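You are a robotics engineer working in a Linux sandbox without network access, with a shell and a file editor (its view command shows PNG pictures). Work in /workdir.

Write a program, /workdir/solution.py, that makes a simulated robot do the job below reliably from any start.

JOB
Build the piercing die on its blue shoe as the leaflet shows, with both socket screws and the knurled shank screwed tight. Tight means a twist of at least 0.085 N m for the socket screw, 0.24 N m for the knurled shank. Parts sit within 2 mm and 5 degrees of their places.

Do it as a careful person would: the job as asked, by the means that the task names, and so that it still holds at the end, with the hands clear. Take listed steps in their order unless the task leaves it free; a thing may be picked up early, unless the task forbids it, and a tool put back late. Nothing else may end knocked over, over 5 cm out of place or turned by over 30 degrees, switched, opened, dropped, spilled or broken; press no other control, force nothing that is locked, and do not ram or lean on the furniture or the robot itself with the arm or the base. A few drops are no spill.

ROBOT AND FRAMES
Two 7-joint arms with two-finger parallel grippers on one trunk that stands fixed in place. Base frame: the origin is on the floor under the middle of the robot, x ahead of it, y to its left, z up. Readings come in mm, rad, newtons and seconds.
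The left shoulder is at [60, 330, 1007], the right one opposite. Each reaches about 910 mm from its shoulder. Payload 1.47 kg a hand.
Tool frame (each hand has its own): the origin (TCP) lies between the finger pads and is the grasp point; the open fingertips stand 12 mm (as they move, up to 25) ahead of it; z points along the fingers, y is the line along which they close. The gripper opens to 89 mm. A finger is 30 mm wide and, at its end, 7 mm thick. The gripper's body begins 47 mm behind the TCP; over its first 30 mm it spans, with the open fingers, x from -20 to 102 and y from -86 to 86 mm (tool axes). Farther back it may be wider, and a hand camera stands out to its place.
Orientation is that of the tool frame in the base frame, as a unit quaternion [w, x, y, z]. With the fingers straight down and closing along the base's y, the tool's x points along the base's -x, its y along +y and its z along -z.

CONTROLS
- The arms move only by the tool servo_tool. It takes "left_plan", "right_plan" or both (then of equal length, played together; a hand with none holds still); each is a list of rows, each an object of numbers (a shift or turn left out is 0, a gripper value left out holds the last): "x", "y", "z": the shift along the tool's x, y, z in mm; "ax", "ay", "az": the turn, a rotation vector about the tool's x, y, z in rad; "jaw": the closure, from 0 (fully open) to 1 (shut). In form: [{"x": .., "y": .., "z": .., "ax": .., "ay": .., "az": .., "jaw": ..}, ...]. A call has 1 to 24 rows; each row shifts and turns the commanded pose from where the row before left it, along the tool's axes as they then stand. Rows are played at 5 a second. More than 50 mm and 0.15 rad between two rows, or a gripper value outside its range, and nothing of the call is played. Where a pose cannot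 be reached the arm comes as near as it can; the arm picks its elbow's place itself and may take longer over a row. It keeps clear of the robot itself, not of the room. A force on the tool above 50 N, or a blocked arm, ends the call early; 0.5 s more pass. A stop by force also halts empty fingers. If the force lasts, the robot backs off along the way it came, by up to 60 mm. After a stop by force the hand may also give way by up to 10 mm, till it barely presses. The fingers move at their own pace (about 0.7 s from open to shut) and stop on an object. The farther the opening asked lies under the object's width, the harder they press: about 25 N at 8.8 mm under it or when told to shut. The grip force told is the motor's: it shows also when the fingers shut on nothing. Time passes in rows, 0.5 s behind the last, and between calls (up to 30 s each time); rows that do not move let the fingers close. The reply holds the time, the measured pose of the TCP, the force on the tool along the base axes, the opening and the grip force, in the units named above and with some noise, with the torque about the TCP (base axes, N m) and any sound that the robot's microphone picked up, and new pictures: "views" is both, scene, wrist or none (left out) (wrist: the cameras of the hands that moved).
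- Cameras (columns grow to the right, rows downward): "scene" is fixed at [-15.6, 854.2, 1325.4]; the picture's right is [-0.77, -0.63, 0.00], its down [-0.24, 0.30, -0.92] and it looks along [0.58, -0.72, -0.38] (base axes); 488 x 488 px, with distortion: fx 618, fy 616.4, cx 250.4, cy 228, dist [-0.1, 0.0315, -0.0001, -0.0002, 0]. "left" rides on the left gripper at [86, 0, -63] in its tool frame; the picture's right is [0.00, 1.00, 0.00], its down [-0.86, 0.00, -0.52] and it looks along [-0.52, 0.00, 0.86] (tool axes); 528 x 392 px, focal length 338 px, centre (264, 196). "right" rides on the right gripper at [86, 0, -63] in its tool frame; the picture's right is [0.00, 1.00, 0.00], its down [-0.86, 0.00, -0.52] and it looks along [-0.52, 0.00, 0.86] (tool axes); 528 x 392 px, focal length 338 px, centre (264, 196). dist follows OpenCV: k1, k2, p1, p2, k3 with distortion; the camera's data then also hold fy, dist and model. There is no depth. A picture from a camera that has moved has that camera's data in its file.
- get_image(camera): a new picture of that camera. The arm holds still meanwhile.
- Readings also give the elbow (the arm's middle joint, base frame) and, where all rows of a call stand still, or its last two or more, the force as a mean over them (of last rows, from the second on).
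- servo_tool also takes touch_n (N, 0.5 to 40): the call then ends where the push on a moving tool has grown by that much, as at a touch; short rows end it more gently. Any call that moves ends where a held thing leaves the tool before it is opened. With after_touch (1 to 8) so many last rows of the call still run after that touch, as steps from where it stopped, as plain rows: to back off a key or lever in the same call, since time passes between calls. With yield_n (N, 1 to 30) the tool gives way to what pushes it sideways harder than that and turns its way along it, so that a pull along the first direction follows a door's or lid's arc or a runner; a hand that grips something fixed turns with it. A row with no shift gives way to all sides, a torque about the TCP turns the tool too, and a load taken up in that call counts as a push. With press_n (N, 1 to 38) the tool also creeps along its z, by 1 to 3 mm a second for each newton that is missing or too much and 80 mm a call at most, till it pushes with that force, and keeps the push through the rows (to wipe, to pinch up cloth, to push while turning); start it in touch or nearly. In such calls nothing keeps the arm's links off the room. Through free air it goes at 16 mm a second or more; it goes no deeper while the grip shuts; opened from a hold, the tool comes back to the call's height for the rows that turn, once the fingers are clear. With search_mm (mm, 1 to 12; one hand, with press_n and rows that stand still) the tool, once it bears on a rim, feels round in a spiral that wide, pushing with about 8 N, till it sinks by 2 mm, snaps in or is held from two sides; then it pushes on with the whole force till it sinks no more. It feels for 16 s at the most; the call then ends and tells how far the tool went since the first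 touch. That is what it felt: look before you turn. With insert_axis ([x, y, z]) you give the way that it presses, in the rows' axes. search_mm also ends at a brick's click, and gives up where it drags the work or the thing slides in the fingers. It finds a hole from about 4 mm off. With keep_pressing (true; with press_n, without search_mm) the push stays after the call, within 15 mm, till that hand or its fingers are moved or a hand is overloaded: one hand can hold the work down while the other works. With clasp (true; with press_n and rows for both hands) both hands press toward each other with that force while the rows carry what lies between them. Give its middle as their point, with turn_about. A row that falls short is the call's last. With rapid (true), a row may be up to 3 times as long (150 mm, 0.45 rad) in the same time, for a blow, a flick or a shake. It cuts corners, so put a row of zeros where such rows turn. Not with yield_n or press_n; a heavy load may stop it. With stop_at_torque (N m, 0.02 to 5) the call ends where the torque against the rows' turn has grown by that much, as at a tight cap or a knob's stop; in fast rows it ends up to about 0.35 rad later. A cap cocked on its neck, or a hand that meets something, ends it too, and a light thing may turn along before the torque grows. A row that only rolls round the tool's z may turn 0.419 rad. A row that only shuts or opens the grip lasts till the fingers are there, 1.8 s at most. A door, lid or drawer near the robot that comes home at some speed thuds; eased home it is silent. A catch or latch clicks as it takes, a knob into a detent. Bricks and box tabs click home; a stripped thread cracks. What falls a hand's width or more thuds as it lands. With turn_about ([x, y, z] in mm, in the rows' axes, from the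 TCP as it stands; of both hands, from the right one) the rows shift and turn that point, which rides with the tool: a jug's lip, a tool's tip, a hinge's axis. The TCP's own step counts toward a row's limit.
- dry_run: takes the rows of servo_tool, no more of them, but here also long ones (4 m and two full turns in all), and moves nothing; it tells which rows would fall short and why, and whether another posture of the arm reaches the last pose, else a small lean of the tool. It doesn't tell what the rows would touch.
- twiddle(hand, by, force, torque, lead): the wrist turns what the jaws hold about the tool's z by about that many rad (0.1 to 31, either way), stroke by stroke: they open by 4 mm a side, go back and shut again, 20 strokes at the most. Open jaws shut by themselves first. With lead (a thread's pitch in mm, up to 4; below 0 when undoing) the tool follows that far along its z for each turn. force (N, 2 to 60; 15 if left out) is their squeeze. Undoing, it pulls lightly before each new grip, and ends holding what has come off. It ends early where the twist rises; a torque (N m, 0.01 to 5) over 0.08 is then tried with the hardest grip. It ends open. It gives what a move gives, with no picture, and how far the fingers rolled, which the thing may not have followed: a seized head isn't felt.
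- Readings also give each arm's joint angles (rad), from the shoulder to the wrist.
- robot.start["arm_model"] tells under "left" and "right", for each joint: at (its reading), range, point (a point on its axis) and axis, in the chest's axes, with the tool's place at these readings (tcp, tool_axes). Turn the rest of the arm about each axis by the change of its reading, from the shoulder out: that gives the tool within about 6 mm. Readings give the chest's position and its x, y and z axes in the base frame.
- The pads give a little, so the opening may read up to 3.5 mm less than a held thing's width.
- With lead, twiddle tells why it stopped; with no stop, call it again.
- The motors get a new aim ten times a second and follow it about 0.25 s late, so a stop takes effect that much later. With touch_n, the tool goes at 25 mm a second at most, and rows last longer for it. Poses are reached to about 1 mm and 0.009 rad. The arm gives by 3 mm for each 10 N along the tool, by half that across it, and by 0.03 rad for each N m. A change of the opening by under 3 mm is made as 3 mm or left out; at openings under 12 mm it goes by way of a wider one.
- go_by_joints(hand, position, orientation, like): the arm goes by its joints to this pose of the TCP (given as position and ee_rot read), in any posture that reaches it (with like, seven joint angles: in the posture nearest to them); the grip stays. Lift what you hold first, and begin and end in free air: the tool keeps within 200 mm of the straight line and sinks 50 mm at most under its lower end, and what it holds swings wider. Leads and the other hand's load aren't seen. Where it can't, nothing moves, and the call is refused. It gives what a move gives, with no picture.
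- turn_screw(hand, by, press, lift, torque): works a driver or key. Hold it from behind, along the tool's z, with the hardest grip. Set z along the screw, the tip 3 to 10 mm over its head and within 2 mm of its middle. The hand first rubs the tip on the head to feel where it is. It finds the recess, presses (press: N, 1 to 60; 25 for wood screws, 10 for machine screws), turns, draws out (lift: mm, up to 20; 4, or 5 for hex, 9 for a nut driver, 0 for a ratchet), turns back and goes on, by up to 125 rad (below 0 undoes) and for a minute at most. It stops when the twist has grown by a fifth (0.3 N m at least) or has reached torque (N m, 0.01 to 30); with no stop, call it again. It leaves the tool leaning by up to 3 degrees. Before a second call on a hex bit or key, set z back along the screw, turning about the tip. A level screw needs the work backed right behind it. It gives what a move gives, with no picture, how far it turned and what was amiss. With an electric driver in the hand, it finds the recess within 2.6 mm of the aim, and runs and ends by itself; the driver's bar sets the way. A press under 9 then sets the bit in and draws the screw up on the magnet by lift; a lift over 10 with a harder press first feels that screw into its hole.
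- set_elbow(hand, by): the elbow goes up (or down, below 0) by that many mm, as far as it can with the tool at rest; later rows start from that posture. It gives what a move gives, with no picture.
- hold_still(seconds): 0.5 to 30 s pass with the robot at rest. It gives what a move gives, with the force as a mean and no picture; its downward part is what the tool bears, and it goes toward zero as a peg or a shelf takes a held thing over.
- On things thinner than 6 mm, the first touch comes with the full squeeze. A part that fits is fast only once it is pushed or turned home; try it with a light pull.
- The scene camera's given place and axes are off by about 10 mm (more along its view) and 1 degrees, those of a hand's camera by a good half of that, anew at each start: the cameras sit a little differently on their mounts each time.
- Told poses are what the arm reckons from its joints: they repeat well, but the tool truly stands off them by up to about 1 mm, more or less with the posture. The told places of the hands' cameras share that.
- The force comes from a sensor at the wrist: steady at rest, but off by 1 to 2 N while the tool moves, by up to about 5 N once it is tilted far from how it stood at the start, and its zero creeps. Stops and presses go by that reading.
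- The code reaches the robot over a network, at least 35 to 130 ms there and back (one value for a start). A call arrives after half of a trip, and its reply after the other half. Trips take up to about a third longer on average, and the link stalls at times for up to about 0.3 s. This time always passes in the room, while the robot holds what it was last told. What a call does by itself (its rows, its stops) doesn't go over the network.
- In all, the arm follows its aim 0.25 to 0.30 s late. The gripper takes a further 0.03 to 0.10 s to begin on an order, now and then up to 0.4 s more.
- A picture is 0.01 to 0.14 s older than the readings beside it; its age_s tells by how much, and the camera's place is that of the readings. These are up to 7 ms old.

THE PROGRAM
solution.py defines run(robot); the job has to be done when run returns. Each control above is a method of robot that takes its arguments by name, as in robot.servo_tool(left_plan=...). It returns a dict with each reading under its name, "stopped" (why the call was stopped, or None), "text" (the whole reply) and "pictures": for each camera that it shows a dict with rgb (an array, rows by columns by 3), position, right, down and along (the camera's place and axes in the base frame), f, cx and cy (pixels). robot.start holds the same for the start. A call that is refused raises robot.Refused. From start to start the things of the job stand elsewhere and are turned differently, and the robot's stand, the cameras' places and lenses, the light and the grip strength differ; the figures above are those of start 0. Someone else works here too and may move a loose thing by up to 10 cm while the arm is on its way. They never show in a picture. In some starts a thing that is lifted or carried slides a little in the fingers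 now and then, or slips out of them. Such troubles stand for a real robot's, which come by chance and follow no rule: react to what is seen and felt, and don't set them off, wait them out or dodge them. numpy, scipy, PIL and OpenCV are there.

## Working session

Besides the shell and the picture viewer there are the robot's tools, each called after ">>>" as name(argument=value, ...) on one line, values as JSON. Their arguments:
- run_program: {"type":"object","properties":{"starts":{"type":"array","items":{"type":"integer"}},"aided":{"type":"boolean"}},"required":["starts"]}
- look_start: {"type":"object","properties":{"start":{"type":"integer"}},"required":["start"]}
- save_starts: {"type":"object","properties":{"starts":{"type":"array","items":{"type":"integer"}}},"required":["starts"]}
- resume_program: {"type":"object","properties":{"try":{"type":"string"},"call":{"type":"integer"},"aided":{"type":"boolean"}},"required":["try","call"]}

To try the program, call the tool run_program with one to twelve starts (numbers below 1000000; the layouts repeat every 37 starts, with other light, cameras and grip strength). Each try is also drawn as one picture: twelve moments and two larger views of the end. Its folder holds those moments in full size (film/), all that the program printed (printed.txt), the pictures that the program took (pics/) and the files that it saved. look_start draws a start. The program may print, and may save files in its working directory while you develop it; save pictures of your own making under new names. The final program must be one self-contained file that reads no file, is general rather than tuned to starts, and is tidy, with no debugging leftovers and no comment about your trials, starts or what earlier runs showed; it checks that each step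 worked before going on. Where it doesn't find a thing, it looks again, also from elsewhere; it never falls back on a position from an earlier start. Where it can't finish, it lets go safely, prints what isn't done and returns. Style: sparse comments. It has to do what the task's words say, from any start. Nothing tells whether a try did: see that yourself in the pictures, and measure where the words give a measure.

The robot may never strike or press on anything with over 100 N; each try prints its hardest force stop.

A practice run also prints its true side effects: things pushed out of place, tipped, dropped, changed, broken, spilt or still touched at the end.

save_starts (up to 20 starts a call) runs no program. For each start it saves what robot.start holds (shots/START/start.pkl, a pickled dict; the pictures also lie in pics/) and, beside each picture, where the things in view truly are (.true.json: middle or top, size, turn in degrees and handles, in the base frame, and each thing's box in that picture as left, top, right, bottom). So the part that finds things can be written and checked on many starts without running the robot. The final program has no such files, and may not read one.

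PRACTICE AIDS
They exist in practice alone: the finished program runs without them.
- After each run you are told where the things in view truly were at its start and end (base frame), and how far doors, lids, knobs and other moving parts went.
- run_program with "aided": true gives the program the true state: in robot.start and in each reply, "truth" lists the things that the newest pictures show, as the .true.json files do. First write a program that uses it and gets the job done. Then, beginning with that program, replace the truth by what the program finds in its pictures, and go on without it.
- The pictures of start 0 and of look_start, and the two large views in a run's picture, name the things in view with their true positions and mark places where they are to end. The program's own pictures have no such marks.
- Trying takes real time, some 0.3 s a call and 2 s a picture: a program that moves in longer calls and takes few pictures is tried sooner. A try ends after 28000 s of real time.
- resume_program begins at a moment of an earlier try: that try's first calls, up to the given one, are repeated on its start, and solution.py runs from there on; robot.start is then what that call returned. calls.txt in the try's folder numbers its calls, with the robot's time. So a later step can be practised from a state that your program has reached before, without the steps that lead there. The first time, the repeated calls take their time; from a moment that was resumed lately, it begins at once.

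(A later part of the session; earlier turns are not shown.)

```bash
cd /workdir/dev; cp -r src src_v12; python3 clean.py /workdir/solution.py && cd .. && python3 -m py_compile solution.py && rm -rf __pycache__; wc -l solution.py; awk 'length>120{print FILENAME": "FNR": "length}' solution.py; python3 -m pyflakes solution.py 2>&1 | head; grep -n "print(\|open(\|import " solution.py; cat dev/src/20_vision.py
```

```text
2067 solution.py
python3.13: No module named pyflakes
2:import math
3:from collections import namedtuple
4:from itertools import product
6:import cv2
7:import numpy as np
8:from scipy.ndimage import maximum_filter1d
9:from scipy.spatial.transform import Rotation
1938:                    print(f"Left for later: {trouble}.")
2031:                print(f"Trying again: {trouble}.")
2056:                print(f"The {arm.side} hand is not clear: {trouble}.")
2064:        print(f"Stopped: {trouble}. Not done:", ", ".join(kind for kind, _ in STEPS[job.steps_done:]) + ".")
2067:        print("Not done: a plate's rest may be out of its place.")


# ---------------------------------------------------------------- vision

# Parts are looked for in this strip of x: the floor lies before it, the leaflet with its drawings behind it.
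FRONT, BACK = 470, 915
MOUNT_P = np.array([86.2, 0.0, -63.3])
MOUNT_R = rot(rotvec(np.array([[0, 1, 0], [-0.8558, 0, -0.5173], [-0.5173, 0, 0.8558]]).T))


class View:
    """A hand camera's picture. `mount` is the camera's offset and turn on its mount, shared with the arm."""

    def __init__(self, picture, tcp, width, mount):
        self.rgb = np.asarray(picture["rgb"], np.uint8)
        self.focal = picture["f"]
        self.centre = np.array([picture["cx"], picture["cy"]]) - 0.5
        axes = np.stack([picture["right"], picture["down"], picture["along"]], 1)
        self.tool_R = rot(rotvec(axes)) @ MOUNT_R.T
        self.tcp, self.width, self.mount = np.array(tcp, float), width, mount
        self.image = cv2.GaussianBlur(16 * np.sqrt(self.rgb.astype(np.float32) + 6), (0, 0), 0.6)

    def camera(self):
        return (self.tcp + self.tool_R @ (MOUNT_P + self.mount[:3]),
                self.tool_R @ MOUNT_R @ rot(self.mount[3:]))

    def project(self, points):
        eye, axes = self.camera()
        d = (points - eye) @ axes
        return d[..., :2] / np.maximum(d[..., 2:], 1.0) * self.focal + self.centre

    def ground(self, pixels, z):
        eye, axes = self.camera()
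        pixels = np.asarray(pixels, float)
        d = np.concatenate([(pixels - self.centre) / self.focal, np.ones(pixels.shape[:-1] + (1,))], -1) @ axes.T
        return eye + d * ((z - eye[2]) / np.minimum(d[..., 2:], -0.05))

    def paint(self, mask, points):
        hull = cv2.convexHull(np.round(np.clip(self.project(points), -3000, 3000)).astype(np.int32))
        cv2.fillConvexPoly(mask, hull, 1)

    def blocked(self, grow=3, parts=()):
        """Pixels on the fingers, on the given parts or at the picture's border."""
        mask = np.zeros(self.rgb.shape[:2], np.uint8)
        centres, halves = hand_boxes(self.width)
        for centre, half in zip(centres[:6], halves[:6]):
            self.paint(mask, (centre + CORNERS * half) @ self.tool_R.T + self.tcp)
        for part in parts:
            self.paint(mask, part.cloud())
        mask[[0, -1]] = mask[:, [0, -1]] = 1
        return cv2.dilate(mask, np.ones((2 * grow + 1, 2 * grow + 1), np.uint8)) > 0

    def lookup(self, array, points):
        pixels = np.round(self.project(points)).astype(int)
        return array[np.clip(pixels[..., 1], 0, array.shape[0] - 1), np.clip(pixels[..., 0], 0, array.shape[1] - 1)]

    def sees(self, points, part=None, others=(), grow=3):
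        """Which points are hidden neither by the fingers, nor by their own part, nor by the others."""
        seen = ~self.lookup(self.blocked(grow), points)
        eye = self.camera()[0]
        rays = points[:, None] + unit(eye - points)[:, None] * np.arange(1.5, 110, 2.0)[:, None]
        low, high = rays.min((0, 1)), rays.max((0, 1))
        if part is not None:
            seen &= ~part.contains(rays, -1.3).any(1)
        for other in others:
            cloud = other.cloud()
            if (cloud.max(0) > low).all() and (cloud.min(0) < high).all():
                seen &= ~other.contains(rays, -0.3 if other.shape.slabs else 1.0).any(1)
        return seen

    def edge_offsets(self, pixels, normals, reach):
        """Offset along each normal to the strongest edge within reach, and that edge's strength."""
        t = np.arange(-reach - 1, reach + 1.01, 0.5)
        grid = pixels[:, None] + normals[:, None] * t[:, None]
        along = (normals[:, ::-1] * [1, -1])[:, None]
        profile = sum(cv2.remap(self.image, (grid + k * along).astype(np.float32), None, cv2.INTER_LINEAR,
                                borderMode=cv2.BORDER_REPLICATE) for k in (-0.7, 0, 0.7)) / 3
        slope = np.linalg.norm(profile[:, 2:] - profile[:, :-2], axis=2)
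        t = t[2:-2]
        peak = (slope[:, 1:-1] >= slope[:, :-2]) & (slope[:, 1:-1] >= slope[:, 2:])
        k = np.argmax(slope[:, 1:-1] * peak * np.exp(-0.5 * (t / reach) ** 2), 1)
        i = np.arange(len(pixels))
        a, b, c = slope[i, k], slope[i, k + 1], slope[i, k + 2]
        return t[k] + np.clip(0.25 * (a - c) / np.minimum(a - 2 * b + c, -1e-6), -0.5, 0.5), b * peak[i, k]


def align(edges_at, views, sigma, reaches):
    """Finds the parameters at which the edges, one array for each view, lie on the pictures' edges.

    Returns them with the share of the edge points that found a match.
    """
    sigma = np.array(sigma, float)
    free = np.flatnonzero(sigma)
    x = np.zeros(len(sigma))

    def pixels_at(x):
        return np.vstack([view.project(edges[:, :3]) for view, edges in zip(views, edges_at(x))])

    for reach in reaches:
        normals, targets, weights = [], [], []
        for view, edges in zip(views, edges_at(x)):
            pixels = view.project(edges[:, :3])
            normal = unit(view.project(edges[:, :3] + 0.1 * edges[:, 3:]) - pixels)[:, ::-1] * [1, -1]
            offset, strength = view.edge_offsets(pixels, normal, reach)
            normals.append(normal)
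            targets.append(pixels + normal * offset[:, None])
            weights.append(np.clip((strength - 2.5) / 6, 0, 1))
        normals, targets, weights = np.vstack(normals), np.vstack(targets), np.concatenate(weights)

        def miss(x):
            return ((pixels_at(x) - targets) * normals).sum(1)

        r = miss(x)
        J = np.stack([(miss(x + np.eye(len(x))[i] * sigma * 1e-3) - r) / 1e-3 for i in free], 1)
        step = np.zeros(len(free))
        for scale in (0.7, 0.45, 0.3, 0.3):
            w = weights / (1 + ((r + J @ step) / (scale * reach)) ** 2) ** 2
            step = -np.linalg.solve(J.T @ (J * w[:, None]) + np.eye(len(free)), J.T @ (w * r) + x[free] / sigma[free])
        x[free] += step * sigma[free]
    return x, float(np.mean(weights * (abs(miss(x)) < 0.9)))


def visible_edges(part, view, others=(), grow=3):
    edges = part.shape.edges(part.R.T @ (view.camera()[0] - part.p))
    return edges[view.sees(edges[:, :3] @ part.R.T + part.p, part, others, grow)]


def placed(edges, p, R):
    return np.hstack([edges[:, :3] @ R.T + p, edges[:, 3:] @ R.T])


def fit(part, views, sigma, reaches=(4, 2.5, 1.5, 1.5), others=(), axes=np.eye(3), riders=(), pivot=None):
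    """A copy of the part, shifted along and turned about the axes (as far as sigma allows) to suit the views.

    Riders move with the part and add their edges; others only hide it.
    """
    group = [part, *riders]
    pivot = part.middle if pivot is None else pivot
    seen = []
    for view in views:
        edges = np.vstack([placed(visible_edges(one, view, [o for o in [*group, *others] if o is not one]),
                                  one.p - pivot, one.R) for one in group])
        if len(edges) >= 10:
            seen.append((view, edges))
    if not seen:
        return part.moved()

    def edges_at(x):
        return [placed(edges, pivot + axes @ x[:3], rot(axes @ x[3:])) for _, edges in seen]

    x, score = align(edges_at, [view for view, _ in seen], sigma, reaches)
    turn = rot(axes @ x[3:])
    result = part.moved(pivot + axes @ x[:3] + turn @ (part.p - pivot), turn @ part.R)
    result.score = score * min(1.0, sum(len(edges) for _, edges in seen) / 30)
    return result


def finger_edges(width):
    half = width / 2
    edges = []
    for s in (-1, 1):
        edges += [segment([15, s * (half + 7.7), -6.3], [15, s * (half + 7.7), 8.7], 1),
                  segment([15, s * (half + 3), 10.7], [15, s * (half + 6), 10.7], 0.5),
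                  segment([11, s * half, 11.15], [-10, s * half, 11.15], 1.4),
                  segment([-14.3, s * half, 7.15], [-14.3, s * half, -3.85], 1.1)]
    return np.vstack(edges)


def calibrate(shoe, views, mount):
    """Fits the camera's mount and the shoe's pose together, from several views with open fingers."""
    outline = rectangle(230, 100, 21.5, 10, 5)
    for rough, reaches in ((True, (25, 16, 10, 6, 4)), (False, (3, 2, 2)), (None, (6, 4, 3, 2, 2))):
        start = mount.copy()
        if rough:
            seen = [outline[view.sees(outline[:, :3] @ shoe.R.T + shoe.p, grow=22)] for view in views]
        else:
            seen = [visible_edges(shoe, view, grow=5) for view in views]
        seen = [(view, edges) for view, edges in zip(views, seen) if len(edges) > 10]
        fingers = [(view, placed(finger_edges(view.width), view.tcp, view.tool_R)) for view in views if rough is None]

        def edges_at(x):
            mount[:] = start + x[4:]
            p, R = shoe.p + x[:3], rot([0, 0, x[3]]) @ shoe.R
            return [placed(edges, p, R) for _, edges in seen] + [edges for _, edges in fingers]

        x, score = align(edges_at, [view for view, _ in seen + fingers],
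                         [20, 20, 20, 0.1, 6, 6, 6, 0.02, 0.02, 0.02], reaches)
        mount[:] = start + x[4:]
        shoe = shoe.moved(shoe.p + x[:3], rot([0, 0, x[3]]) @ shoe.R)
    shoe.score = score
    return shoe


def edge_map(views, z, low, size, cell):
    """Edge directions (doubled angles, as complex numbers) in the plane at height z."""
    x, y = np.meshgrid(low[0] + np.arange(size[0] * cell) + 0.5 - cell / 2,
                       low[1] + np.arange(size[1] * cell) + 0.5 - cell / 2, indexing="ij")
    points = np.stack([x, y, np.full(x.shape, z)], -1)
    total, count = np.zeros(x.shape + (2,), np.float32), np.zeros(x.shape, np.float32)
    for view in views:
        pixels = view.project(points).astype(np.float32)
        flat = cv2.GaussianBlur(cv2.remap(view.image, pixels, None, cv2.INTER_LINEAR), (0, 0), 0.6)
        gx, gy = np.gradient(flat, axis=(0, 1))
        tensor = np.stack([(gx * gx - gy * gy).sum(2), 2 * (gx * gy).sum(2)], -1)
        valid = cv2.remap((~view.blocked(6)).astype(np.uint8), pixels, None, cv2.INTER_NEAREST)
        total += tensor * (valid / (np.linalg.norm(tensor, axis=2) + 30))[..., None]
        count += valid
    field = cv2.resize(total / np.maximum(count, 1)[..., None], (size[1], size[0]), interpolation=cv2.INTER_AREA)
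    return field[..., 0] + 1j * field[..., 1]


def scan(kind, views, z, count=4):
    """The most likely poses of a part that stands upright with its underside at height z."""
    shape = SHAPES[kind]
    cell = 2 if shape.slabs else 1
    corners = np.vstack([view.ground([[0, 0], [528, 0], [0, 392], [528, 392]], z) for view in views])[:, :2]
    low = np.clip(corners.min(0), [FRONT, -750], [BACK, 750]) - shape.radius
    high = np.clip(corners.max(0), [FRONT, -750], [BACK, 750]) + shape.radius
    size = [cv2.getOptimalDFTSize(int(s / cell) + 1) for s in high - low]
    spectrum = np.fft.fft2(edge_map(views, z + shape.height, low, size, cell))
    best, best_yaw = np.full(size, -1.0), np.zeros(size)
    edges = shape.top_edges()
    for yaw in np.arange(-180, 0, 2.0 if shape.radius > 90 else 3.0) if shape.slabs else [0.0]:
        turned = placed(edges, 0, spin(yaw))
        template = np.zeros(size, complex)
        index = np.round(turned[:, :2] / cell).astype(int)
        np.add.at(template, (index[:, 0], index[:, 1]), -(turned[:, 3] + 1j * turned[:, 4]) ** 2 / len(edges))
        score = np.fft.ifft2(spectrum * np.conj(np.fft.fft2(template))).real
        best_yaw[score > best] = yaw
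        best = np.maximum(best, score)
    x = low[0] + cell * np.arange(size[0])
    best[(x < FRONT) | (x > BACK)] = -1
    found = []
    for _ in range(count):
        i, j = np.unravel_index(best.argmax(), size)
        part = Part(kind, [low[0] + i * cell, low[1] + j * cell, z], spin(best_yaw[i, j]))
        part.score = best[i, j]
        found.append(part)
        cv2.circle(best, (int(j), int(i)), int(min(shape.radius * 1.5, 40) / cell), -1, -1)
    return found


def strange_edges(view, known):
    """Edge directions in a picture (doubled angles, as complex numbers) that the known parts don't explain."""
    gy, gx = np.gradient(cv2.GaussianBlur(view.image, (0, 0), 0.7), axis=(0, 1))
    field = np.stack([(gx * gx - gy * gy).sum(2), 2 * (gx * gy).sum(2)], -1)
    field /= np.linalg.norm(field, axis=2, keepdims=True) + 12
    mask = view.blocked(4, [part for part in known if part.shape.tubes]).astype(np.uint8)
    for part in known:
        if part.shape.slabs:
            edges = placed(visible_edges(part, view, [o for o in known if o is not part]), part.p, part.R)
            ends = [view.project(edges[:, :3] + reach * edges[:, 3:]) for reach in (-2.5, 2.5)]
            cv2.polylines(mask, np.round(np.stack(ends, 1)).astype(np.int32), False, 1, 5)
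    return field * (1 - mask)[..., None]


def outline_match(shape, view, field, bottoms, axes):
    """How well the outlines of a round part, for many poses at once, lie on a picture's edges."""
    ends = np.stack([bottoms, bottoms + shape.height * axes])
    a, b = view.project(ends) @ np.array([1, 1j])
    rays = ends - view.camera()[0]
    scale_a, scale_b = (view.focal / np.maximum(rays @ view.camera()[1][:, 2], 20))[..., None]
    squash = abs((unit(rays[0] + rays[1]) * axes).sum(1))[:, None] + 1e-3
    a, b = a[:, None], b[:, None]
    along = (b - a + 1e-6) / abs(b - a + 1e-6)

    def match(pixels, tangents):
        found = field[np.clip(np.round(pixels.imag).astype(int), 0, field.shape[0] - 1),
                      np.clip(np.round(pixels.real).astype(int), 0, field.shape[1] - 1)]
        return -(found * np.conj(tangents * tangents)).real.mean(1)

    t = np.linspace(0.07, 0.93, 7)
    radii = np.array([next(r for r, _, z1 in shape.tubes if z1 >= k * shape.height) for k in t])
    out = 1j * along * radii * (scale_a + (scale_b - scale_a) * t)
    sides = [match(a + (b - a) * t + s * out, along) for s in (-1, 1)]
    angle = np.array([-0.9, 0.0, 0.9])
    rim = along * (squash * np.cos(angle) + 1j * np.sin(angle))
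    tangent = along * (1j * np.cos(angle) - squash * np.sin(angle))
    caps = sum(match(end + s * rim * tube[0] * scale, tangent / abs(tangent))
               for end, s, tube, scale in ((a, -1, shape.tubes[0], scale_a), (b, 1, shape.tubes[-1], scale_b))) / 2
    share = np.clip(abs(b - a)[:, 0] / (abs(b - a)[:, 0] + 3 * shape.radius * scale_a[:, 0]), 0, 0.72)
    return share * (0.3 * (sides[0] + sides[1]) + 0.4 * np.minimum(*sides)) + (1 - share) * caps


def hunt(kind, views, known, relief, low, high, count=8):
    """The most likely poses of a round part that stands, lies or leans anywhere between two corners."""
    shape, random = SHAPES[kind], np.random.default_rng(0)
    n = int(np.clip(np.prod(np.subtract(high, low)), 40000, 300000) * 1.5)
    rise = random.choice([0.0, 0.0, 0.0, 0.5, 0.5, 1.0], n)
    rise = np.where(rise == 0.5, random.uniform(0, 1, n), rise) * np.pi / 2
    turn = random.uniform(0, 2 * np.pi, n)
    axes = np.stack([np.cos(turn) * np.cos(rise), np.sin(turn) * np.cos(rise), np.sin(rise)], 1)
    feet = np.hstack([random.uniform(low, high, (n, 2)), np.zeros((n, 1))])
    middles = feet + axes * shape.height / 2
    feet[:, 2] = relief.height(np.where(rise[:, None] == 0, middles, feet)) + shape.tubes[-1][0] * np.cos(rise)
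    middles = feet + axes * shape.height / 2
    axes *= np.where(rise < 1.2, random.choice([-1, 1], n), 1)[:, None]
    edges = [strange_edges(view, known) for view in views]
    radii = [shape.tubes[i][0] for i in (0, (len(shape.tubes) - 1) // 2, -1)]
    for blur, keep, copies, spread in ((3.0, 2500, 12, 2.5), (2.2, 1200, 14, 1.6), (1.5, 600, 16, 1.0),
                                       (1.0, 400, 16, 0.6), (1.0, 400, 1, 0.0)):
        bottoms = middles - axes * shape.height / 2
        scores = np.sort([outline_match(shape, view, cv2.GaussianBlur(field, (0, 0), blur) @ np.array([1, 1j]),
                                        bottoms, axes) for view, field in zip(views, edges)], 0)[-3:].mean(0)
        scores[middles[:, 2] < relief.height(middles) - 12 * abs(axes[:, 2]) ** 4 + 1] = -1
        spine = middles + axes * shape.height * np.array([-0.5, 0, 0.5])[:, None, None]
        underside = spine[..., 2] - np.outer(radii, np.hypot(axes[:, 0], axes[:, 1]))
        sunk, afloat = relief.floor - underside.min(0), (underside - relief.height(spine)).min(0)
        scores -= 0.02 * np.maximum(np.maximum(sunk, afloat) - 4, 0)
        order = np.argsort(-scores)[:20 * keep]
        # Only the best few in each cell go on, so that no single spot crowds out the rest.
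        cell = np.round(middles[order, :2] / 12) @ [1000, 1]
        by_cell = np.argsort(cell, kind="stable")
        rank = np.arange(len(order)) - np.searchsorted(cell[by_cell], cell[by_cell])
        order = order[np.sort(by_cell[rank < 25])][:keep]
        middles, axes, scores = (np.repeat(array[order], copies, 0) for array in (middles, axes, scores))
        noise = spread * (np.arange(len(axes)) % copies > 0)[:, None]
        middles = middles + noise * (random.normal(size=axes.shape) + axes * random.normal(size=(len(axes), 1)) * 1.5)
        axes = unit(axes + noise * random.normal(size=axes.shape) * 2 / shape.height)
    found = []
    for middle, axis, score in zip(middles, axes, scores):
        if len(found) < count and all(distance(middle, f.middle) > 9 or axis @ f.axis < 0.8 for f in found):
            found.append(Part(kind, middle - axis * shape.height / 2, aligned(axis, [0.1, 0, -1])))
            found[-1].score = score
    return found


def colour(part, views, others=()):
    """Median colour (logarithms) of a part's upper side."""
    shape = part.shape
    if shape.slabs:
        length, width, _, top, _ = shape.slabs[0]
        local = rectangle(length - 10, width - 10, top, 0)[:, :3]
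    else:
        radius, heights = (shape.body[0], (0.25, 0.5, 0.75)) if part.lying else (shape.tubes[-1][0], (1,))
        local = np.vstack([circle(0, 0, shape.height * k, 0.8 * radius)[:, :3] for k in heights])
    points = local @ part.R.T + part.p
    samples = np.vstack([view.lookup(view.rgb, points)[view.sees(points, None, others)] for view in views])
    return np.log(np.median(samples, 0) + 4.0) if len(samples) > 4 else None


def bench_colour(views):
    return np.log(np.median(np.vstack([view.rgb[~view.blocked(5)][::7] for view in views]), 0) + 4.0)


# Tints relative to the bench's mat: red minus green, blue minus green, their tolerance, and the range of brightness.
TINTS = {
    "shoe": (0.0, 0.36, 0.27, -0.8, 0.8),
    "rack": (0.43, -0.26, 0.27, -0.6, 0.9),
    "rest": (0.43, -0.26, 0.27, -0.6, 0.9),
    "stripper": (0.34, -0.5, 0.27, -0.6, 1.1),
    "die block": (0.21, 0.15, 0.27, -0.35, 1.3),
    "punch plate": (0.21, 0.15, 0.27, -0.2, 1.3),
    "backing plate": (0.18, 0.22, 0.27, -1.8, -0.15),
    "bush": (0.14, 0.16, 0.27, -2.2, -0.1),
    "spring": (-0.53, -0.32, 0.37, -1.6, 0.6),
    "punch": (0.46, -0.95, 0.6, -1.6, 1.2),
}


def tint_suits(part, views, mat):
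    if part.kind not in TINTS:
        return True
    found = colour(part, views)
    if found is None:
        return False
    red, green, blue = found - mat
    want_red, want_blue, tolerance, dark, bright = TINTS[part.kind]
    return math.hypot(red - green - want_red, blue - green - want_blue) < tolerance and dark < green < bright


# An empty seat may have its part's edges, but not its colour: the least score, weights for red, green and blue,
# and the most that they add up to on the part.
SEAT_TESTS = {"bush": (0.45, (-1, 0, 1), 0.19), "screw": (0.33, (1, 1, -1), 0.22), "punch": (0.45, (-1, 0, 1), -0.8),
              "backing plate": (0.5, (0, 1, 0), -0.2), "spring": (0.38, None, None)}


def is_seated(seat, views, mat, others, margin=0.0):
    """Whether the views show a part in its seat or in a hole of its rack; it may stand proud."""
    part = max((fit(seat.moved(seat.p + UP * proud), views, [1, 1, 1, 0, 0, 0], (4.5, 3, 2, 1.5), others)
                for proud in (0, 4.5, 7.5)), key=lambda part: part.score)
    least, weights, most = SEAT_TESTS.get(seat.kind, (0.5 if seat.shape.slabs else 0.33, None, None))
    found = colour(part, views, others)
    log("  socket", seat.kind, part.p - seat.p, round(part.score, 2), None if found is None else found - mat)
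    return (part.score > least + margin and distance(part.p[:2], seat.p[:2]) < 3
            and (weights is None or found is not None and (found - mat) @ weights < most))
```

>>> run_program(starts=[89,90,91,92,93,94,95,96,97,98,99,100])

```text
start 89: the program ran to its end; ended at 985 s after 425 calls; force stops 0; side effects: none; picture: runs/031_start89/film.png
truly, at the start (base frame, mm): die block middle [573.0, 213.0, 747.0], turned -110.0 degrees; stripper bridge middle [545.0, -283.0, 746.0], turned -97.0 degrees; punch plate middle [839.0, 113.0, 758.0], turned -89.0 degrees; backing plate middle [870.0, -193.0, 757.0], turned -101.0 degrees; guide pillar middle [726.0, 253.0, 796.0], turned -99.0 degrees; die spring middle [534.0, 21.0, 765.0], turned -61.0 degrees; steel dowel middle [668.0, 267.0, 768.0], turned -99.0 degrees; die bush middle [630.0, -109.0, 747.0], turned -71.0 degrees; piercing punch middle [653.0, -247.0, 765.0], turned -81.0 degrees; guide pillar middle [714.0, 174.0, 796.0], turned -99.0 degrees; die spring middle [553.0, -96.0, 765.0], turned -73.0 degrees; steel dowel middle [661.0, 222.0, 768.0], turned -99.0 degrees; die bush middle [625.0, 27.0, 747.0], turned -88.0 degrees; piercing punch middle [661.0, -292.0, 765.0], turned -81.0 degrees; socket screw middle [668.0, -336.0, 765.0], turned -81.0 degrees; socket screw middle [727.0, -327.0, 765.0], turned -81.0 degrees
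truly, at the end (base frame, mm): die block middle [710.0, -50.0, 769.0], turned -90.0 degrees; stripper bridge middle [710.0, -50.0, 783.0], turned -89.0 degrees; punch plate middle [710.0, -50.0, 817.0], turned -88.0 degrees; backing plate middle [710.0, -50.0, 826.0], turned -88.0 degrees; guide pillar middle [708.0, 35.0, 796.0], turned -102.0 degrees; die spring middle [711.0, -135.0, 787.0], turned -89.0 degrees; piercing punch middle [709.0, -31.0, 803.0], turned -79.0 degrees; guide pillar middle [711.0, -135.0, 796.0], turned -123.0 degrees; die spring middle [709.0, 35.0, 787.0], turned -72.0 degrees; piercing punch middle [711.0, -69.0, 803.0], turned -69.0 degrees; socket screw middle [698.0, -96.0, 776.0], turned -128.0 degrees; knurled shank middle [710.0, -50.0, 848.0], turned -105.0 degrees; hex key middle [715.0, -253.0, 802.0], turned -81.0 degrees; pin block middle [690.0, 218.0, 751.0], turned -98.0 degrees; pin block middle [690.0, -287.0, 767.0], turned -81.0 degrees; die shoe middle [710.0, -50.0, 751.0], turned -90.0 degrees

start 90: the program ran to its end; ended at 1028 s after 412 calls; force stops 1, the hardest at 50 N; side effects: none; picture: runs/031_start90/film.png
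truly, at the start (base frame, mm): die block middle [571.0, 143.0, 747.0], turned -70.0 degrees; stripper bridge middle [556.0, -299.0, 746.0], turned -87.0 degrees; punch plate middle [853.0, 74.0, 758.0], turned -82.0 degrees; backing plate middle [828.0, -206.0, 757.0], turned -81.0 degrees; guide pillar middle [747.0, 253.0, 796.0], turned -88.0 degrees; die spring middle [533.0, -50.0, 765.0], turned -113.0 degrees; steel dowel middle [687.0, 256.0, 768.0], turned -88.0 degrees; die bush middle [679.0, 105.0, 747.0], turned -76.0 degrees; piercing punch middle [655.0, -279.0, 765.0], turned -87.0 degrees; guide pillar middle [749.0, 173.0, 796.0], turned -88.0 degrees; die spring middle [522.0, -112.0, 765.0], turned -85.0 degrees; steel dowel middle [688.0, 211.0, 768.0], turned -88.0 degrees; die bush middle [565.0, -111.0, 747.0], turned -117.0 degrees; piercing punch middle [657.0, -324.0, 765.0], turned -87.0 degrees; socket screw middle [660.0, -368.0, 765.0], turned -87.0 degrees; socket screw middle [720.0, -365.0, 765.0], turned -87.0 degrees
truly, at the end (base frame, mm): die block middle [710.0, -50.0, 769.0], turned -89.0 degrees; stripper bridge middle [710.0, -50.0, 783.0], turned -89.0 degrees; punch plate middle [709.0, -51.0, 817.0], turned -91.0 degrees; backing plate middle [710.0, -51.0, 826.0], turned -91.0 degrees; guide pillar middle [710.0, 34.0, 796.0], turned -91.0 degrees; die spring middle [709.0, -136.0, 787.0], turned -112.0 degrees; guide pillar middle [709.0, -136.0, 796.0], turned -104.0 degrees; die spring middle [710.0, 35.0, 787.0], turned -86.0 degrees; steel dowel middle [722.0, -96.0, 768.0], turned -100.0 degrees; socket screw middle [722.0, -4.0, 776.0], turned -93.0 degrees; knurled shank middle [709.0, -51.0, 848.0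], turned -94.0 degrees; hex key middle [715.0, -290.0, 802.0], turned -87.0 degrees; pin block middle [717.0, 212.0, 751.0], turned -88.0 degrees; pin block middle [687.0, -322.0, 767.0], turned -87.0 degrees; die shoe middle [710.0, -50.0, 751.0], turned -90.0 degrees

start 91: the program ran to its end; ended at 1112 s after 451 calls; force stops 0; side effects: none; picture: runs/031_start91/film.png
truly, at the start (base frame, mm): die block middle [575.0, 206.0, 747.0], turned -76.0 degrees; stripper bridge middle [562.0, -279.0, 746.0], turned -64.0 degrees; punch plate middle [872.0, 82.0, 758.0], turned -100.0 degrees; backing plate middle [853.0, -161.0, 757.0], turned -61.0 degrees; guide pillar middle [737.0, 226.0, 796.0], turned -101.0 degrees; die spring middle [555.0, -34.0, 765.0], turned -69.0 degrees; steel dowel middle [679.0, 242.0, 768.0], turned -101.0 degrees; die bush middle [610.0, 36.0, 747.0], turned -60.0 degrees; piercing punch middle [673.0, -231.0, 765.0], turned -98.0 degrees; guide pillar middle [722.0, 147.0, 796.0], turned -101.0 degrees; die spring middle [556.0, -139.0, 765.0], turned -122.0 degrees; steel dowel middle [671.0, 197.0, 768.0], turned -101.0 degrees; die bush middle [633.0, -138.0, 747.0], turned -78.0 degrees; piercing punch middle [667.0, -275.0, 765.0], turned -98.0 degrees; socket screw middle [661.0, -320.0, 765.0], turned -98.0 degrees; socket screw middle [720.0, -328.0, 765.0], turned -98.0 degrees
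truly, at the end (base frame, mm): die block middle [710.0, -50.0, 769.0], turned -90.0 degrees; stripper bridge middle [710.0, -49.0, 783.0], turned 90.0 degrees; punch plate middle [709.0, -51.0, 817.0], turned -91.0 degrees; backing plate middle [710.0, -51.0, 826.0], turned 89.0 degrees; guide pillar middle [711.0, 35.0, 796.0], turned -102.0 degrees; die spring middle [709.0, -135.0, 787.0], turned -71.0 degrees; guide pillar middle [709.0, -135.0, 796.0], turned -124.0 degrees; die spring middle [711.0, 35.0, 787.0], turned -37.0 degrees; steel dowel middle [722.0, -95.0, 769.0], turned -101.0 degrees; socket screw middle [722.0, -3.0, 776.0], turned -114.0 degrees; knurled shank middle [709.0, -51.0, 848.0], turned -110.0 degrees; hex key middle [730.0, -254.0, 802.0], turned -98.0 degrees; pin block middle [700.0, 192.0, 751.0], turned -101.0 degrees; pin block middle [696.0, -279.0, 767.0], turned -98.0 degrees; die shoe middle [710.0, -49.0, 751.0], turned -90.0 degrees
Trying again: the spring slipped out of the fingers.
Trying again: the punch plate slipped out of the fingers.

start 92: the program ran to its end; ended at 1079 s after 437 calls; force stops 0; side effects: none; picture: runs/031_start92/film.png
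truly, at the start (base frame, mm): die block middle [575.0, 198.0, 747.0], turned -79.0 degrees; stripper bridge middle [598.0, -246.0, 746.0], turned -100.0 degrees; punch plate middle [868.0, 57.0, 758.0], turned -91.0 degrees; backing plate middle [855.0, -199.0, 757.0], turned -97.0 degrees; guide pillar middle [724.0, 192.0, 796.0], turned -91.0 degrees; die spring middle [554.0, 28.0, 765.0], turned -80.0 degrees; steel dowel middle [664.0, 197.0, 768.0], turned -91.0 degrees; die bush middle [612.0, 45.0, 747.0], turned -105.0 degrees; piercing punch middle [713.0, -239.0, 765.0], turned -97.0 degrees; guide pillar middle [723.0, 112.0, 796.0], turned -91.0 degrees; die spring middle [541.0, -50.0, 765.0], turned -69.0 degrees; steel dowel middle [664.0, 152.0, 768.0], turned -91.0 degrees; die bush middle [630.0, -114.0, 747.0], turned -77.0 degrees; piercing punch middle [707.0, -284.0, 765.0], turned -97.0 degrees; socket screw middle [702.0, -329.0, 765.0], turned -97.0 degrees; socket screw middle [761.0, -336.0, 765.0], turned -97.0 degrees
truly, at the end (base frame, mm): die block middle [710.0, -50.0, 769.0], turned -90.0 degrees; stripper bridge middle [710.0, -50.0, 783.0], turned -89.0 degrees; punch plate middle [710.0, -49.0, 817.0], turned -91.0 degrees; backing plate middle [710.0, -49.0, 826.0], turned -91.0 degrees; guide pillar middle [710.0, 36.0, 796.0], turned -91.0 degrees; die spring middle [711.0, 36.0, 787.0], turned -79.0 degrees; guide pillar middle [709.0, -135.0, 796.0], turned -105.0 degrees; die spring middle [709.0, -135.0, 787.0], turned -69.0 degrees; steel dowel middle [722.0, -95.0, 769.0], turned -100.0 degrees; socket screw middle [722.0, -4.0, 776.0], turned -91.0 degrees; knurled shank middle [710.0, -49.0, 848.0], turned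 -95.0 degrees; pin block middle [694.0, 152.0, 751.0], turned -91.0 degrees; hex key middle [771.0, -262.0, 802.0], turned -97.0 degrees; die shoe middle [710.0, -50.0, 751.0], turned -90.0 degrees; pin block middle [737.0, -288.0, 767.0], turned -97.0 degrees
Trying again: the stripper slipped out of the fingers.
Trying again: the backing plate slipped out of the fingers.

start 93: the program ran to its end; ended at 1004 s after 396 calls; force stops 0; side effects: none; picture: runs/031_start93/film.png
truly, at the start (base frame, mm): die block middle [567.0, 145.0, 747.0], turned -113.0 degrees; stripper bridge middle [573.0, -304.0, 746.0], turned -101.0 degrees; punch plate middle [855.0, 69.0, 758.0], turned -100.0 degrees; backing plate middle [840.0, -170.0, 757.0], turned -97.0 degrees; guide pillar middle [712.0, 261.0, 796.0], turned -83.0 degrees; die spring middle [550.0, -91.0, 765.0], turned -66.0 degrees; steel dowel middle [652.0, 259.0, 768.0], turned -83.0 degrees; die bush middle [617.0, 42.0, 747.0], turned -70.0 degrees; piercing punch middle [646.0, -248.0, 765.0], turned -87.0 degrees; guide pillar middle [721.0, 182.0, 796.0], turned -83.0 degrees; die spring middle [565.0, -156.0, 765.0], turned -101.0 degrees; steel dowel middle [657.0, 215.0, 768.0], turned -83.0 degrees; die bush middle [612.0, -173.0, 747.0], turned -81.0 degrees; piercing punch middle [649.0, -293.0, 765.0], turned -87.0 degrees; socket screw middle [651.0, -338.0, 765.0], turned -87.0 degrees; socket screw middle [711.0, -335.0, 765.0], turned -87.0 degrees
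truly, at the end (base frame, mm): die block middle [710.0, -50.0, 769.0], turned -90.0 degrees; stripper bridge middle [710.0, -50.0, 783.0], turned -89.0 degrees; punch plate middle [709.0, -50.0, 817.0], turned -91.0 degrees; backing plate middle [709.0, -51.0, 826.0], turned -91.0 degrees; guide pillar middle [710.0, 35.0, 796.0], turned -91.0 degrees; die spring middle [710.0, 35.0, 787.0], turned -67.0 degrees; piercing punch middle [710.0, -31.0, 803.0], turned -112.0 degrees; guide pillar middle [709.0, -135.0, 796.0], turned -105.0 degrees; die spring middle [709.0, -135.0, 787.0], turned -101.0 degrees; steel dowel middle [722.0, -96.0, 768.0], turned -90.0 degrees; piercing punch middle [709.0, -69.0, 803.0], turned -87.0 degrees; socket screw middle [722.0, -4.0, 776.0], turned -101.0 degrees; socket screw middle [698.0, -96.0, 776.0], turned -88.0 degrees; knurled shank middle [709.0, -50.0, 848.0], turned -94.0 degrees; hex key middle [707.0, -260.0, 802.0], turned -87.0 degrees; pin block middle [686.0, 218.0, 751.0], turned -83.0 degrees

start 94: the program ran to its end; ended at 1036 s after 416 calls; force stops 0; side effects: none; picture: runs/031_start94/film.png
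truly, at the start (base frame, mm): die block middle [538.0, 78.0, 747.0], turned -89.0 degrees; stripper bridge middle [584.0, -258.0, 746.0], turned -111.0 degrees; punch plate middle [832.0, 48.0, 758.0], turned -96.0 degrees; backing plate middle [862.0, -207.0, 757.0], turned -101.0 degrees; guide pillar middle [758.0, 231.0, 796.0], turned -91.0 degrees; die spring middle [555.0, -21.0, 765.0], turned -108.0 degrees; steel dowel middle [698.0, 237.0, 768.0], turned -91.0 degrees; die bush middle [694.0, 94.0, 747.0], turned -60.0 degrees; piercing punch middle [675.0, -249.0, 765.0], turned -59.0 degrees; guide pillar middle [757.0, 151.0, 796.0], turned -91.0 degrees; die spring middle [582.0, -141.0, 765.0], turned -68.0 degrees; steel dowel middle [698.0, 192.0, 768.0], turned -91.0 degrees; die bush middle [636.0, -154.0, 747.0], turned -92.0 degrees; piercing punch middle [699.0, -288.0, 765.0], turned -59.0 degrees; socket screw middle [722.0, -326.0, 765.0], turned -59.0 degrees; socket screw middle [773.0, -295.0, 765.0], turned -59.0 degrees
truly, at the end (base frame, mm): die block middle [710.0, -50.0, 769.0], turned -90.0 degrees; stripper bridge middle [710.0, -50.0, 783.0], turned -90.0 degrees; punch plate middle [710.0, -50.0, 817.0], turned -90.0 degrees; backing plate middle [710.0, -50.0, 826.0], turned -90.0 degrees; guide pillar middle [710.0, 35.0, 796.0], turned -90.0 degrees; die spring middle [710.0, 36.0, 787.0], turned -109.0 degrees; die bush middle [710.0, -69.0, 769.0], turned -67.0 degrees; guide pillar middle [710.0, -135.0, 796.0], turned -105.0 degrees; die spring middle [710.0, -135.0, 787.0], turned -68.0 degrees; knurled shank middle [710.0, -50.0, 848.0], turned -92.0 degrees; hex key middle [734.0, -231.0, 802.0], turned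 -59.0 degrees; pin block middle [727.0, 191.0, 751.0], turned -91.0 degrees; pin block middle [724.0, -272.0, 767.0], turned -59.0 degrees; die shoe middle [710.0, -50.0, 751.0], turned -90.0 degrees
Left for later: a plate's rest is out of place.
Left for later: a plate's rest is out of place.
Not done: a plate's rest may be out of its place.

start 95: the program ran to its end; ended at 997 s after 407 calls; force stops 0; side effects: none; picture: runs/031_start95/film.png
truly, at the start (base frame, mm): die block middle [563.0, 147.0, 747.0], turned -64.0 degrees; stripper bridge middle [572.0, -307.0, 746.0], turned -65.0 degrees; punch plate middle [854.0, 70.0, 758.0], turned -63.0 degrees; backing plate middle [821.0, -174.0, 757.0], turned -89.0 degrees; guide pillar middle [716.0, 208.0, 796.0], turned -76.0 degrees; die spring middle [549.0, 25.0, 765.0], turned -111.0 degrees; steel dowel middle [656.0, 198.0, 768.0], turned -76.0 degrees; die bush middle [561.0, -42.0, 747.0], turned -74.0 degrees; piercing punch middle [668.0, -274.0, 765.0], turned -81.0 degrees; guide pillar middle [735.0, 130.0, 796.0], turned -76.0 degrees; die spring middle [627.0, -181.0, 765.0], turned -77.0 degrees; steel dowel middle [667.0, 154.0, 768.0], turned -76.0 degrees; die bush middle [633.0, -126.0, 747.0], turned -85.0 degrees; piercing punch middle [675.0, -318.0, 765.0], turned -81.0 degrees; socket screw middle [683.0, -363.0, 765.0], turned -81.0 degrees; socket screw middle [742.0, -353.0, 765.0], turned -81.0 degrees
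truly, at the end (base frame, mm): die block middle [710.0, -50.0, 769.0], turned -90.0 degrees; stripper bridge middle [710.0, -50.0, 783.0], turned 90.0 degrees; punch plate middle [710.0, -50.0, 817.0], turned -91.0 degrees; backing plate middle [710.0, -50.0, 826.0], turned -91.0 degrees; guide pillar middle [710.0, 35.0, 796.0], turned -75.0 degrees; die spring middle [709.0, -135.0, 787.0], turned -111.0 degrees; piercing punch middle [710.0, -31.0, 803.0], turned -89.0 degrees; guide pillar middle [710.0, -135.0, 796.0], turned -90.0 degrees; die spring middle [711.0, 36.0, 787.0], turned -78.0 degrees; steel dowel middle [722.0, -96.0, 768.0], turned -79.0 degrees; piercing punch middle [710.0, -69.0, 803.0], turned -78.0 degrees; socket screw middle [722.0, -4.0, 776.0], turned -82.0 degrees; knurled shank middle [710.0, -50.0, 848.0], turned -79.0 degrees; hex key middle [729.0, -279.0, 802.0], turned -81.0 degrees; pin block middle [696.0, 161.0, 751.0], turned -76.0 degrees; pin block middle [705.0, -313.0, 767.0], turned -81.0 degrees

start 96: the program ran to its end; ended at 1119 s after 468 calls; force stops 0; side effects: none; picture: runs/031_start96/film.png
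truly, at the start (base frame, mm): die block middle [590.0, 151.0, 747.0], turned -94.0 degrees; stripper bridge middle [586.0, -283.0, 746.0], turned -66.0 degrees; punch plate middle [839.0, 123.0, 758.0], turned -99.0 degrees; backing plate middle [850.0, -210.0, 757.0], turned -92.0 degrees; guide pillar middle [722.0, 215.0, 796.0], turned -93.0 degrees; die spring middle [622.0, 58.0, 765.0], turned -82.0 degrees; steel dowel middle [663.0, 224.0, 768.0], turned -93.0 degrees; die bush middle [543.0, -66.0, 747.0], turned -74.0 degrees; piercing punch middle [711.0, -265.0, 765.0], turned -93.0 degrees; guide pillar middle [718.0, 135.0, 796.0], turned -93.0 degrees; die spring middle [598.0, -121.0, 765.0], turned -102.0 degrees; steel dowel middle [660.0, 179.0, 768.0], turned -93.0 degrees; die bush middle [613.0, -171.0, 747.0], turned -94.0 degrees; piercing punch middle [709.0, -310.0, 765.0], turned -93.0 degrees; socket screw middle [706.0, -355.0, 765.0], turned -93.0 degrees; socket screw middle [766.0, -359.0, 765.0], turned -93.0 degrees
truly, at the end (base frame, mm): die block middle [709.0, -50.0, 769.0], turned -90.0 degrees; stripper bridge middle [709.0, -50.0, 783.0], turned 90.0 degrees; punch plate middle [709.0, -50.0, 817.0], turned -91.0 degrees; backing plate middle [709.0, -50.0, 826.0], turned -91.0 degrees; guide pillar middle [710.0, 35.0, 796.0], turned -90.0 degrees; die spring middle [710.0, 36.0, 787.0], turned -81.0 degrees; piercing punch middle [709.0, -31.0, 803.0], turned -90.0 degrees; guide pillar middle [708.0, -135.0, 796.0], turned -102.0 degrees; die spring middle [709.0, -135.0, 787.0], turned -91.0 degrees; knurled shank middle [709.0, -50.0, 848.0], turned -98.0 degrees; pin block middle [690.0, 178.0, 751.0], turned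 -94.0 degrees; hex key middle [770.0, -284.0, 802.0], turned -94.0 degrees; die shoe middle [709.0, -50.0, 751.0], turned -90.0 degrees; pin block middle [738.0, -312.0, 767.0], turned -94.0 degrees

start 97: the program ran to its end; ended at 1227 s after 495 calls; force stops 0; side effects: none; picture: runs/031_start97/film.png
truly, at the start (base frame, mm): die block middle [567.0, 173.0, 747.0], turned -95.0 degrees; stripper bridge middle [570.0, -307.0, 746.0], turned -113.0 degrees; punch plate middle [840.0, 116.0, 758.0], turned -103.0 degrees; backing plate middle [865.0, -179.0, 757.0], turned -93.0 degrees; guide pillar middle [741.0, 217.0, 796.0], turned -107.0 degrees; die spring middle [605.0, 61.0, 765.0], turned -95.0 degrees; steel dowel middle [685.0, 239.0, 768.0], turned -107.0 degrees; die bush middle [598.0, -3.0, 747.0], turned -83.0 degrees; piercing punch middle [689.0, -226.0, 765.0], turned -110.0 degrees; guide pillar middle [717.0, 140.0, 796.0], turned -107.0 degrees; die spring middle [585.0, -200.0, 765.0], turned -55.0 degrees; steel dowel middle [672.0, 196.0, 768.0], turned -107.0 degrees; die bush middle [544.0, -56.0, 747.0], turned -85.0 degrees; piercing punch middle [674.0, -268.0, 765.0], turned -110.0 degrees; socket screw middle [659.0, -311.0, 765.0], turned -110.0 degrees; socket screw middle [715.0, -331.0, 765.0], turned -110.0 degrees
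truly, at the end (base frame, mm): die block middle [710.0, -50.0, 769.0], turned -90.0 degrees; stripper bridge middle [710.0, -50.0, 783.0], turned -89.0 degrees; punch plate middle [710.0, -49.0, 817.0], turned -91.0 degrees; backing plate middle [710.0, -49.0, 826.0], turned -91.0 degrees; guide pillar middle [711.0, 36.0, 796.0], turned -101.0 degrees; die spring middle [711.0, 36.0, 787.0], turned -37.0 degrees; guide pillar middle [709.0, -134.0, 796.0], turned -122.0 degrees; die spring middle [709.0, -135.0, 787.0], turned -54.0 degrees; knurled shank middle [710.0, -49.0, 848.0], turned -110.0 degrees; hex key middle [740.0, -260.0, 802.0], turned -110.0 degrees; pin block middle [700.0, 188.0, 751.0], turned -107.0 degrees; pin block middle [702.0, -278.0, 767.0], turned -110.0 degrees; die shoe middle [710.0, -50.0, 751.0], turned -90.0 degrees
Trying again: the spring does not go in.
Trying again: the spring slipped out of the fingers.

start 98: the program ran to its end; ended at 981 s after 421 calls; force stops 0; side effects: none; picture: runs/031_start98/film.png
truly, at the start (base frame, mm): die block middle [539.0, 173.0, 747.0], turned -86.0 degrees; stripper bridge middle [570.0, -247.0, 746.0], turned -86.0 degrees; punch plate middle [870.0, 53.0, 758.0], turned -99.0 degrees; backing plate middle [859.0, -181.0, 757.0], turned -106.0 degrees; guide pillar middle [713.0, 204.0, 796.0], turned -91.0 degrees; die spring middle [581.0, 72.0, 765.0], turned -83.0 degrees; steel dowel middle [653.0, 210.0, 768.0], turned -91.0 degrees; die bush middle [614.0, 20.0, 747.0], turned -117.0 degrees; piercing punch middle [655.0, -230.0, 765.0], turned -75.0 degrees; guide pillar middle [712.0, 124.0, 796.0], turned -91.0 degrees; die spring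 middle [548.0, -136.0, 765.0], turned -58.0 degrees; steel dowel middle [652.0, 165.0, 768.0], turned -91.0 degrees; die bush middle [586.0, -62.0, 747.0], turned -114.0 degrees; piercing punch middle [666.0, -273.0, 765.0], turned -75.0 degrees; socket screw middle [678.0, -317.0, 765.0], turned -75.0 degrees; socket screw middle [736.0, -301.0, 765.0], turned -75.0 degrees
truly, at the end (base frame, mm): die block middle [710.0, -50.0, 769.0], turned -90.0 degrees; stripper bridge middle [710.0, -50.0, 783.0], turned -90.0 degrees; punch plate middle [710.0, -51.0, 817.0], turned -91.0 degrees; backing plate middle [710.0, -51.0, 826.0], turned -91.0 degrees; guide pillar middle [711.0, 34.0, 796.0], turned -90.0 degrees; die spring middle [711.0, 35.0, 787.0], turned -83.0 degrees; piercing punch middle [710.0, -32.0, 803.0], turned -78.0 degrees; guide pillar middle [709.0, -136.0, 796.0], turned -107.0 degrees; die spring middle [709.0, -136.0, 787.0], turned -59.0 degrees; piercing punch middle [710.0, -70.0, 803.0], turned -79.0 degrees; socket screw middle [722.0, -4.0, 776.0], turned -79.0 degrees; socket screw middle [698.0, -96.0, 776.0], turned -113.0 degrees; knurled shank middle [710.0, -51.0, 848.0], turned -93.0 degrees; hex key middle [716.0, -229.0, 802.0], turned -75.0 degrees; pin block middle [682.0, 164.0, 751.0], turned -91.0 degrees; pin block middle [695.0, -266.0, 767.0], turned -75.0 degrees

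start 99: the program ran to its end; ended at 1086 s after 432 calls; force stops 0; side effects: none; picture: runs/031_start99/film.png
truly, at the start (base frame, mm): die block middle [549.0, 177.0, 747.0], turned -89.0 degrees; stripper bridge middle [602.0, -261.0, 746.0], turned -95.0 degrees; punch plate middle [830.0, 100.0, 758.0], turned -93.0 degrees; backing plate middle [872.0, -133.0, 757.0], turned -91.0 degrees; guide pillar middle [733.0, 222.0, 796.0], turned -85.0 degrees; die spring middle [596.0, 33.0, 765.0], turned -63.0 degrees; steel dowel middle [672.0, 221.0, 768.0], turned -85.0 degrees; die bush middle [619.0, -23.0, 747.0], turned -104.0 degrees; piercing punch middle [690.0, -240.0, 765.0], turned -65.0 degrees; guide pillar middle [740.0, 142.0, 796.0], turned -85.0 degrees; die spring middle [569.0, -138.0, 765.0], turned -66.0 degrees; steel dowel middle [676.0, 176.0, 768.0], turned -85.0 degrees; die bush middle [563.0, -33.0, 747.0], turned -78.0 degrees; piercing punch middle [709.0, -281.0, 765.0], turned -65.0 degrees; socket screw middle [728.0, -322.0, 765.0], turned -65.0 degrees; socket screw middle [783.0, -297.0, 765.0], turned -65.0 degrees
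truly, at the end (base frame, mm): die block middle [710.0, -50.0, 769.0], turned -90.0 degrees; stripper bridge middle [710.0, -49.0, 783.0], turned -90.0 degrees; punch plate middle [710.0, -49.0, 817.0], turned -91.0 degrees; backing plate middle [710.0, -50.0, 826.0], turned -91.0 degrees; guide pillar middle [711.0, 35.0, 796.0], turned -91.0 degrees; die spring middle [711.0, 35.0, 787.0], turned -64.0 degrees; piercing punch middle [710.0, -30.0, 803.0], turned -54.0 degrees; guide pillar middle [709.0, -135.0, 796.0], turned -105.0 degrees; die spring middle [710.0, -134.0, 787.0], turned -66.0 degrees; piercing punch middle [709.0, -68.0, 803.0], turned -56.0 degrees; knurled shank middle [710.0, -49.0, 848.0], turned -94.0 degrees; pin block middle [706.0, 179.0, 751.0], turned -85.0 degrees; die shoe middle [710.0, -50.0, 751.0], turned -90.0 degrees; pin block middle [736.0, -269.0, 767.0], turned -65.0 degrees

start 100: the program ran to its end; ended at 1212 s after 519 calls; force stops 0; side effects: none; picture: runs/031_start100/film.png
truly, at the start (base frame, mm): die block middle [545.0, 149.0, 747.0], turned -78.0 degrees; stripper bridge middle [588.0, -288.0, 746.0], turned -76.0 degrees; punch plate middle [853.0, 89.0, 758.0], turned -89.0 degrees; backing plate middle [829.0, -147.0, 757.0], turned -79.0 degrees; guide pillar middle [754.0, 199.0, 796.0], turned -116.0 degrees; die spring middle [539.0, -77.0, 765.0], turned -69.0 degrees; steel dowel middle [702.0, 229.0, 768.0], turned -116.0 degrees; die bush middle [596.0, 6.0, 747.0], turned -54.0 degrees; piercing punch middle [683.0, -223.0, 765.0], turned -89.0 degrees; guide pillar middle [719.0, 127.0, 796.0], turned -116.0 degrees; die spring middle [557.0, -176.0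, 765.0], turned -104.0 degrees; steel dowel middle [682.0, 189.0, 768.0], turned -116.0 degrees; die bush middle [612.0, -136.0, 747.0], turned -88.0 degrees; piercing punch middle [684.0, -268.0, 765.0], turned -89.0 degrees; socket screw middle [684.0, -313.0, 765.0], turned -89.0 degrees; socket screw middle [744.0, -313.0, 765.0], turned -89.0 degrees
truly, at the end (base frame, mm): die block middle [710.0, -50.0, 769.0], turned -90.0 degrees; stripper bridge middle [710.0, -50.0, 783.0], turned 90.0 degrees; punch plate middle [711.0, -51.0, 817.0], turned -89.0 degrees; backing plate middle [711.0, -52.0, 826.0], turned -90.0 degrees; guide pillar middle [710.0, 34.0, 796.0], turned -122.0 degrees; die spring middle [711.0, -135.0, 787.0], turned -68.0 degrees; piercing punch middle [711.0, -32.0, 803.0], turned -78.0 degrees; guide pillar middle [711.0, -136.0, 796.0], turned -135.0 degrees; piercing punch middle [711.0, -70.0, 803.0], turned -78.0 degrees; knurled shank middle [711.0, -51.0, 848.0], turned -129.0 degrees; hex key middle [743.0, -238.0, 802.0], turned -89.0 degrees; pin block middle [709.0, 176.0, 751.0], turned -116.0 degrees; pin block middle [714.0, -268.0, 767.0], turned -89.0 degrees; die shoe middle [710.0, -50.0, 751.0], turned -90.0 degrees
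```

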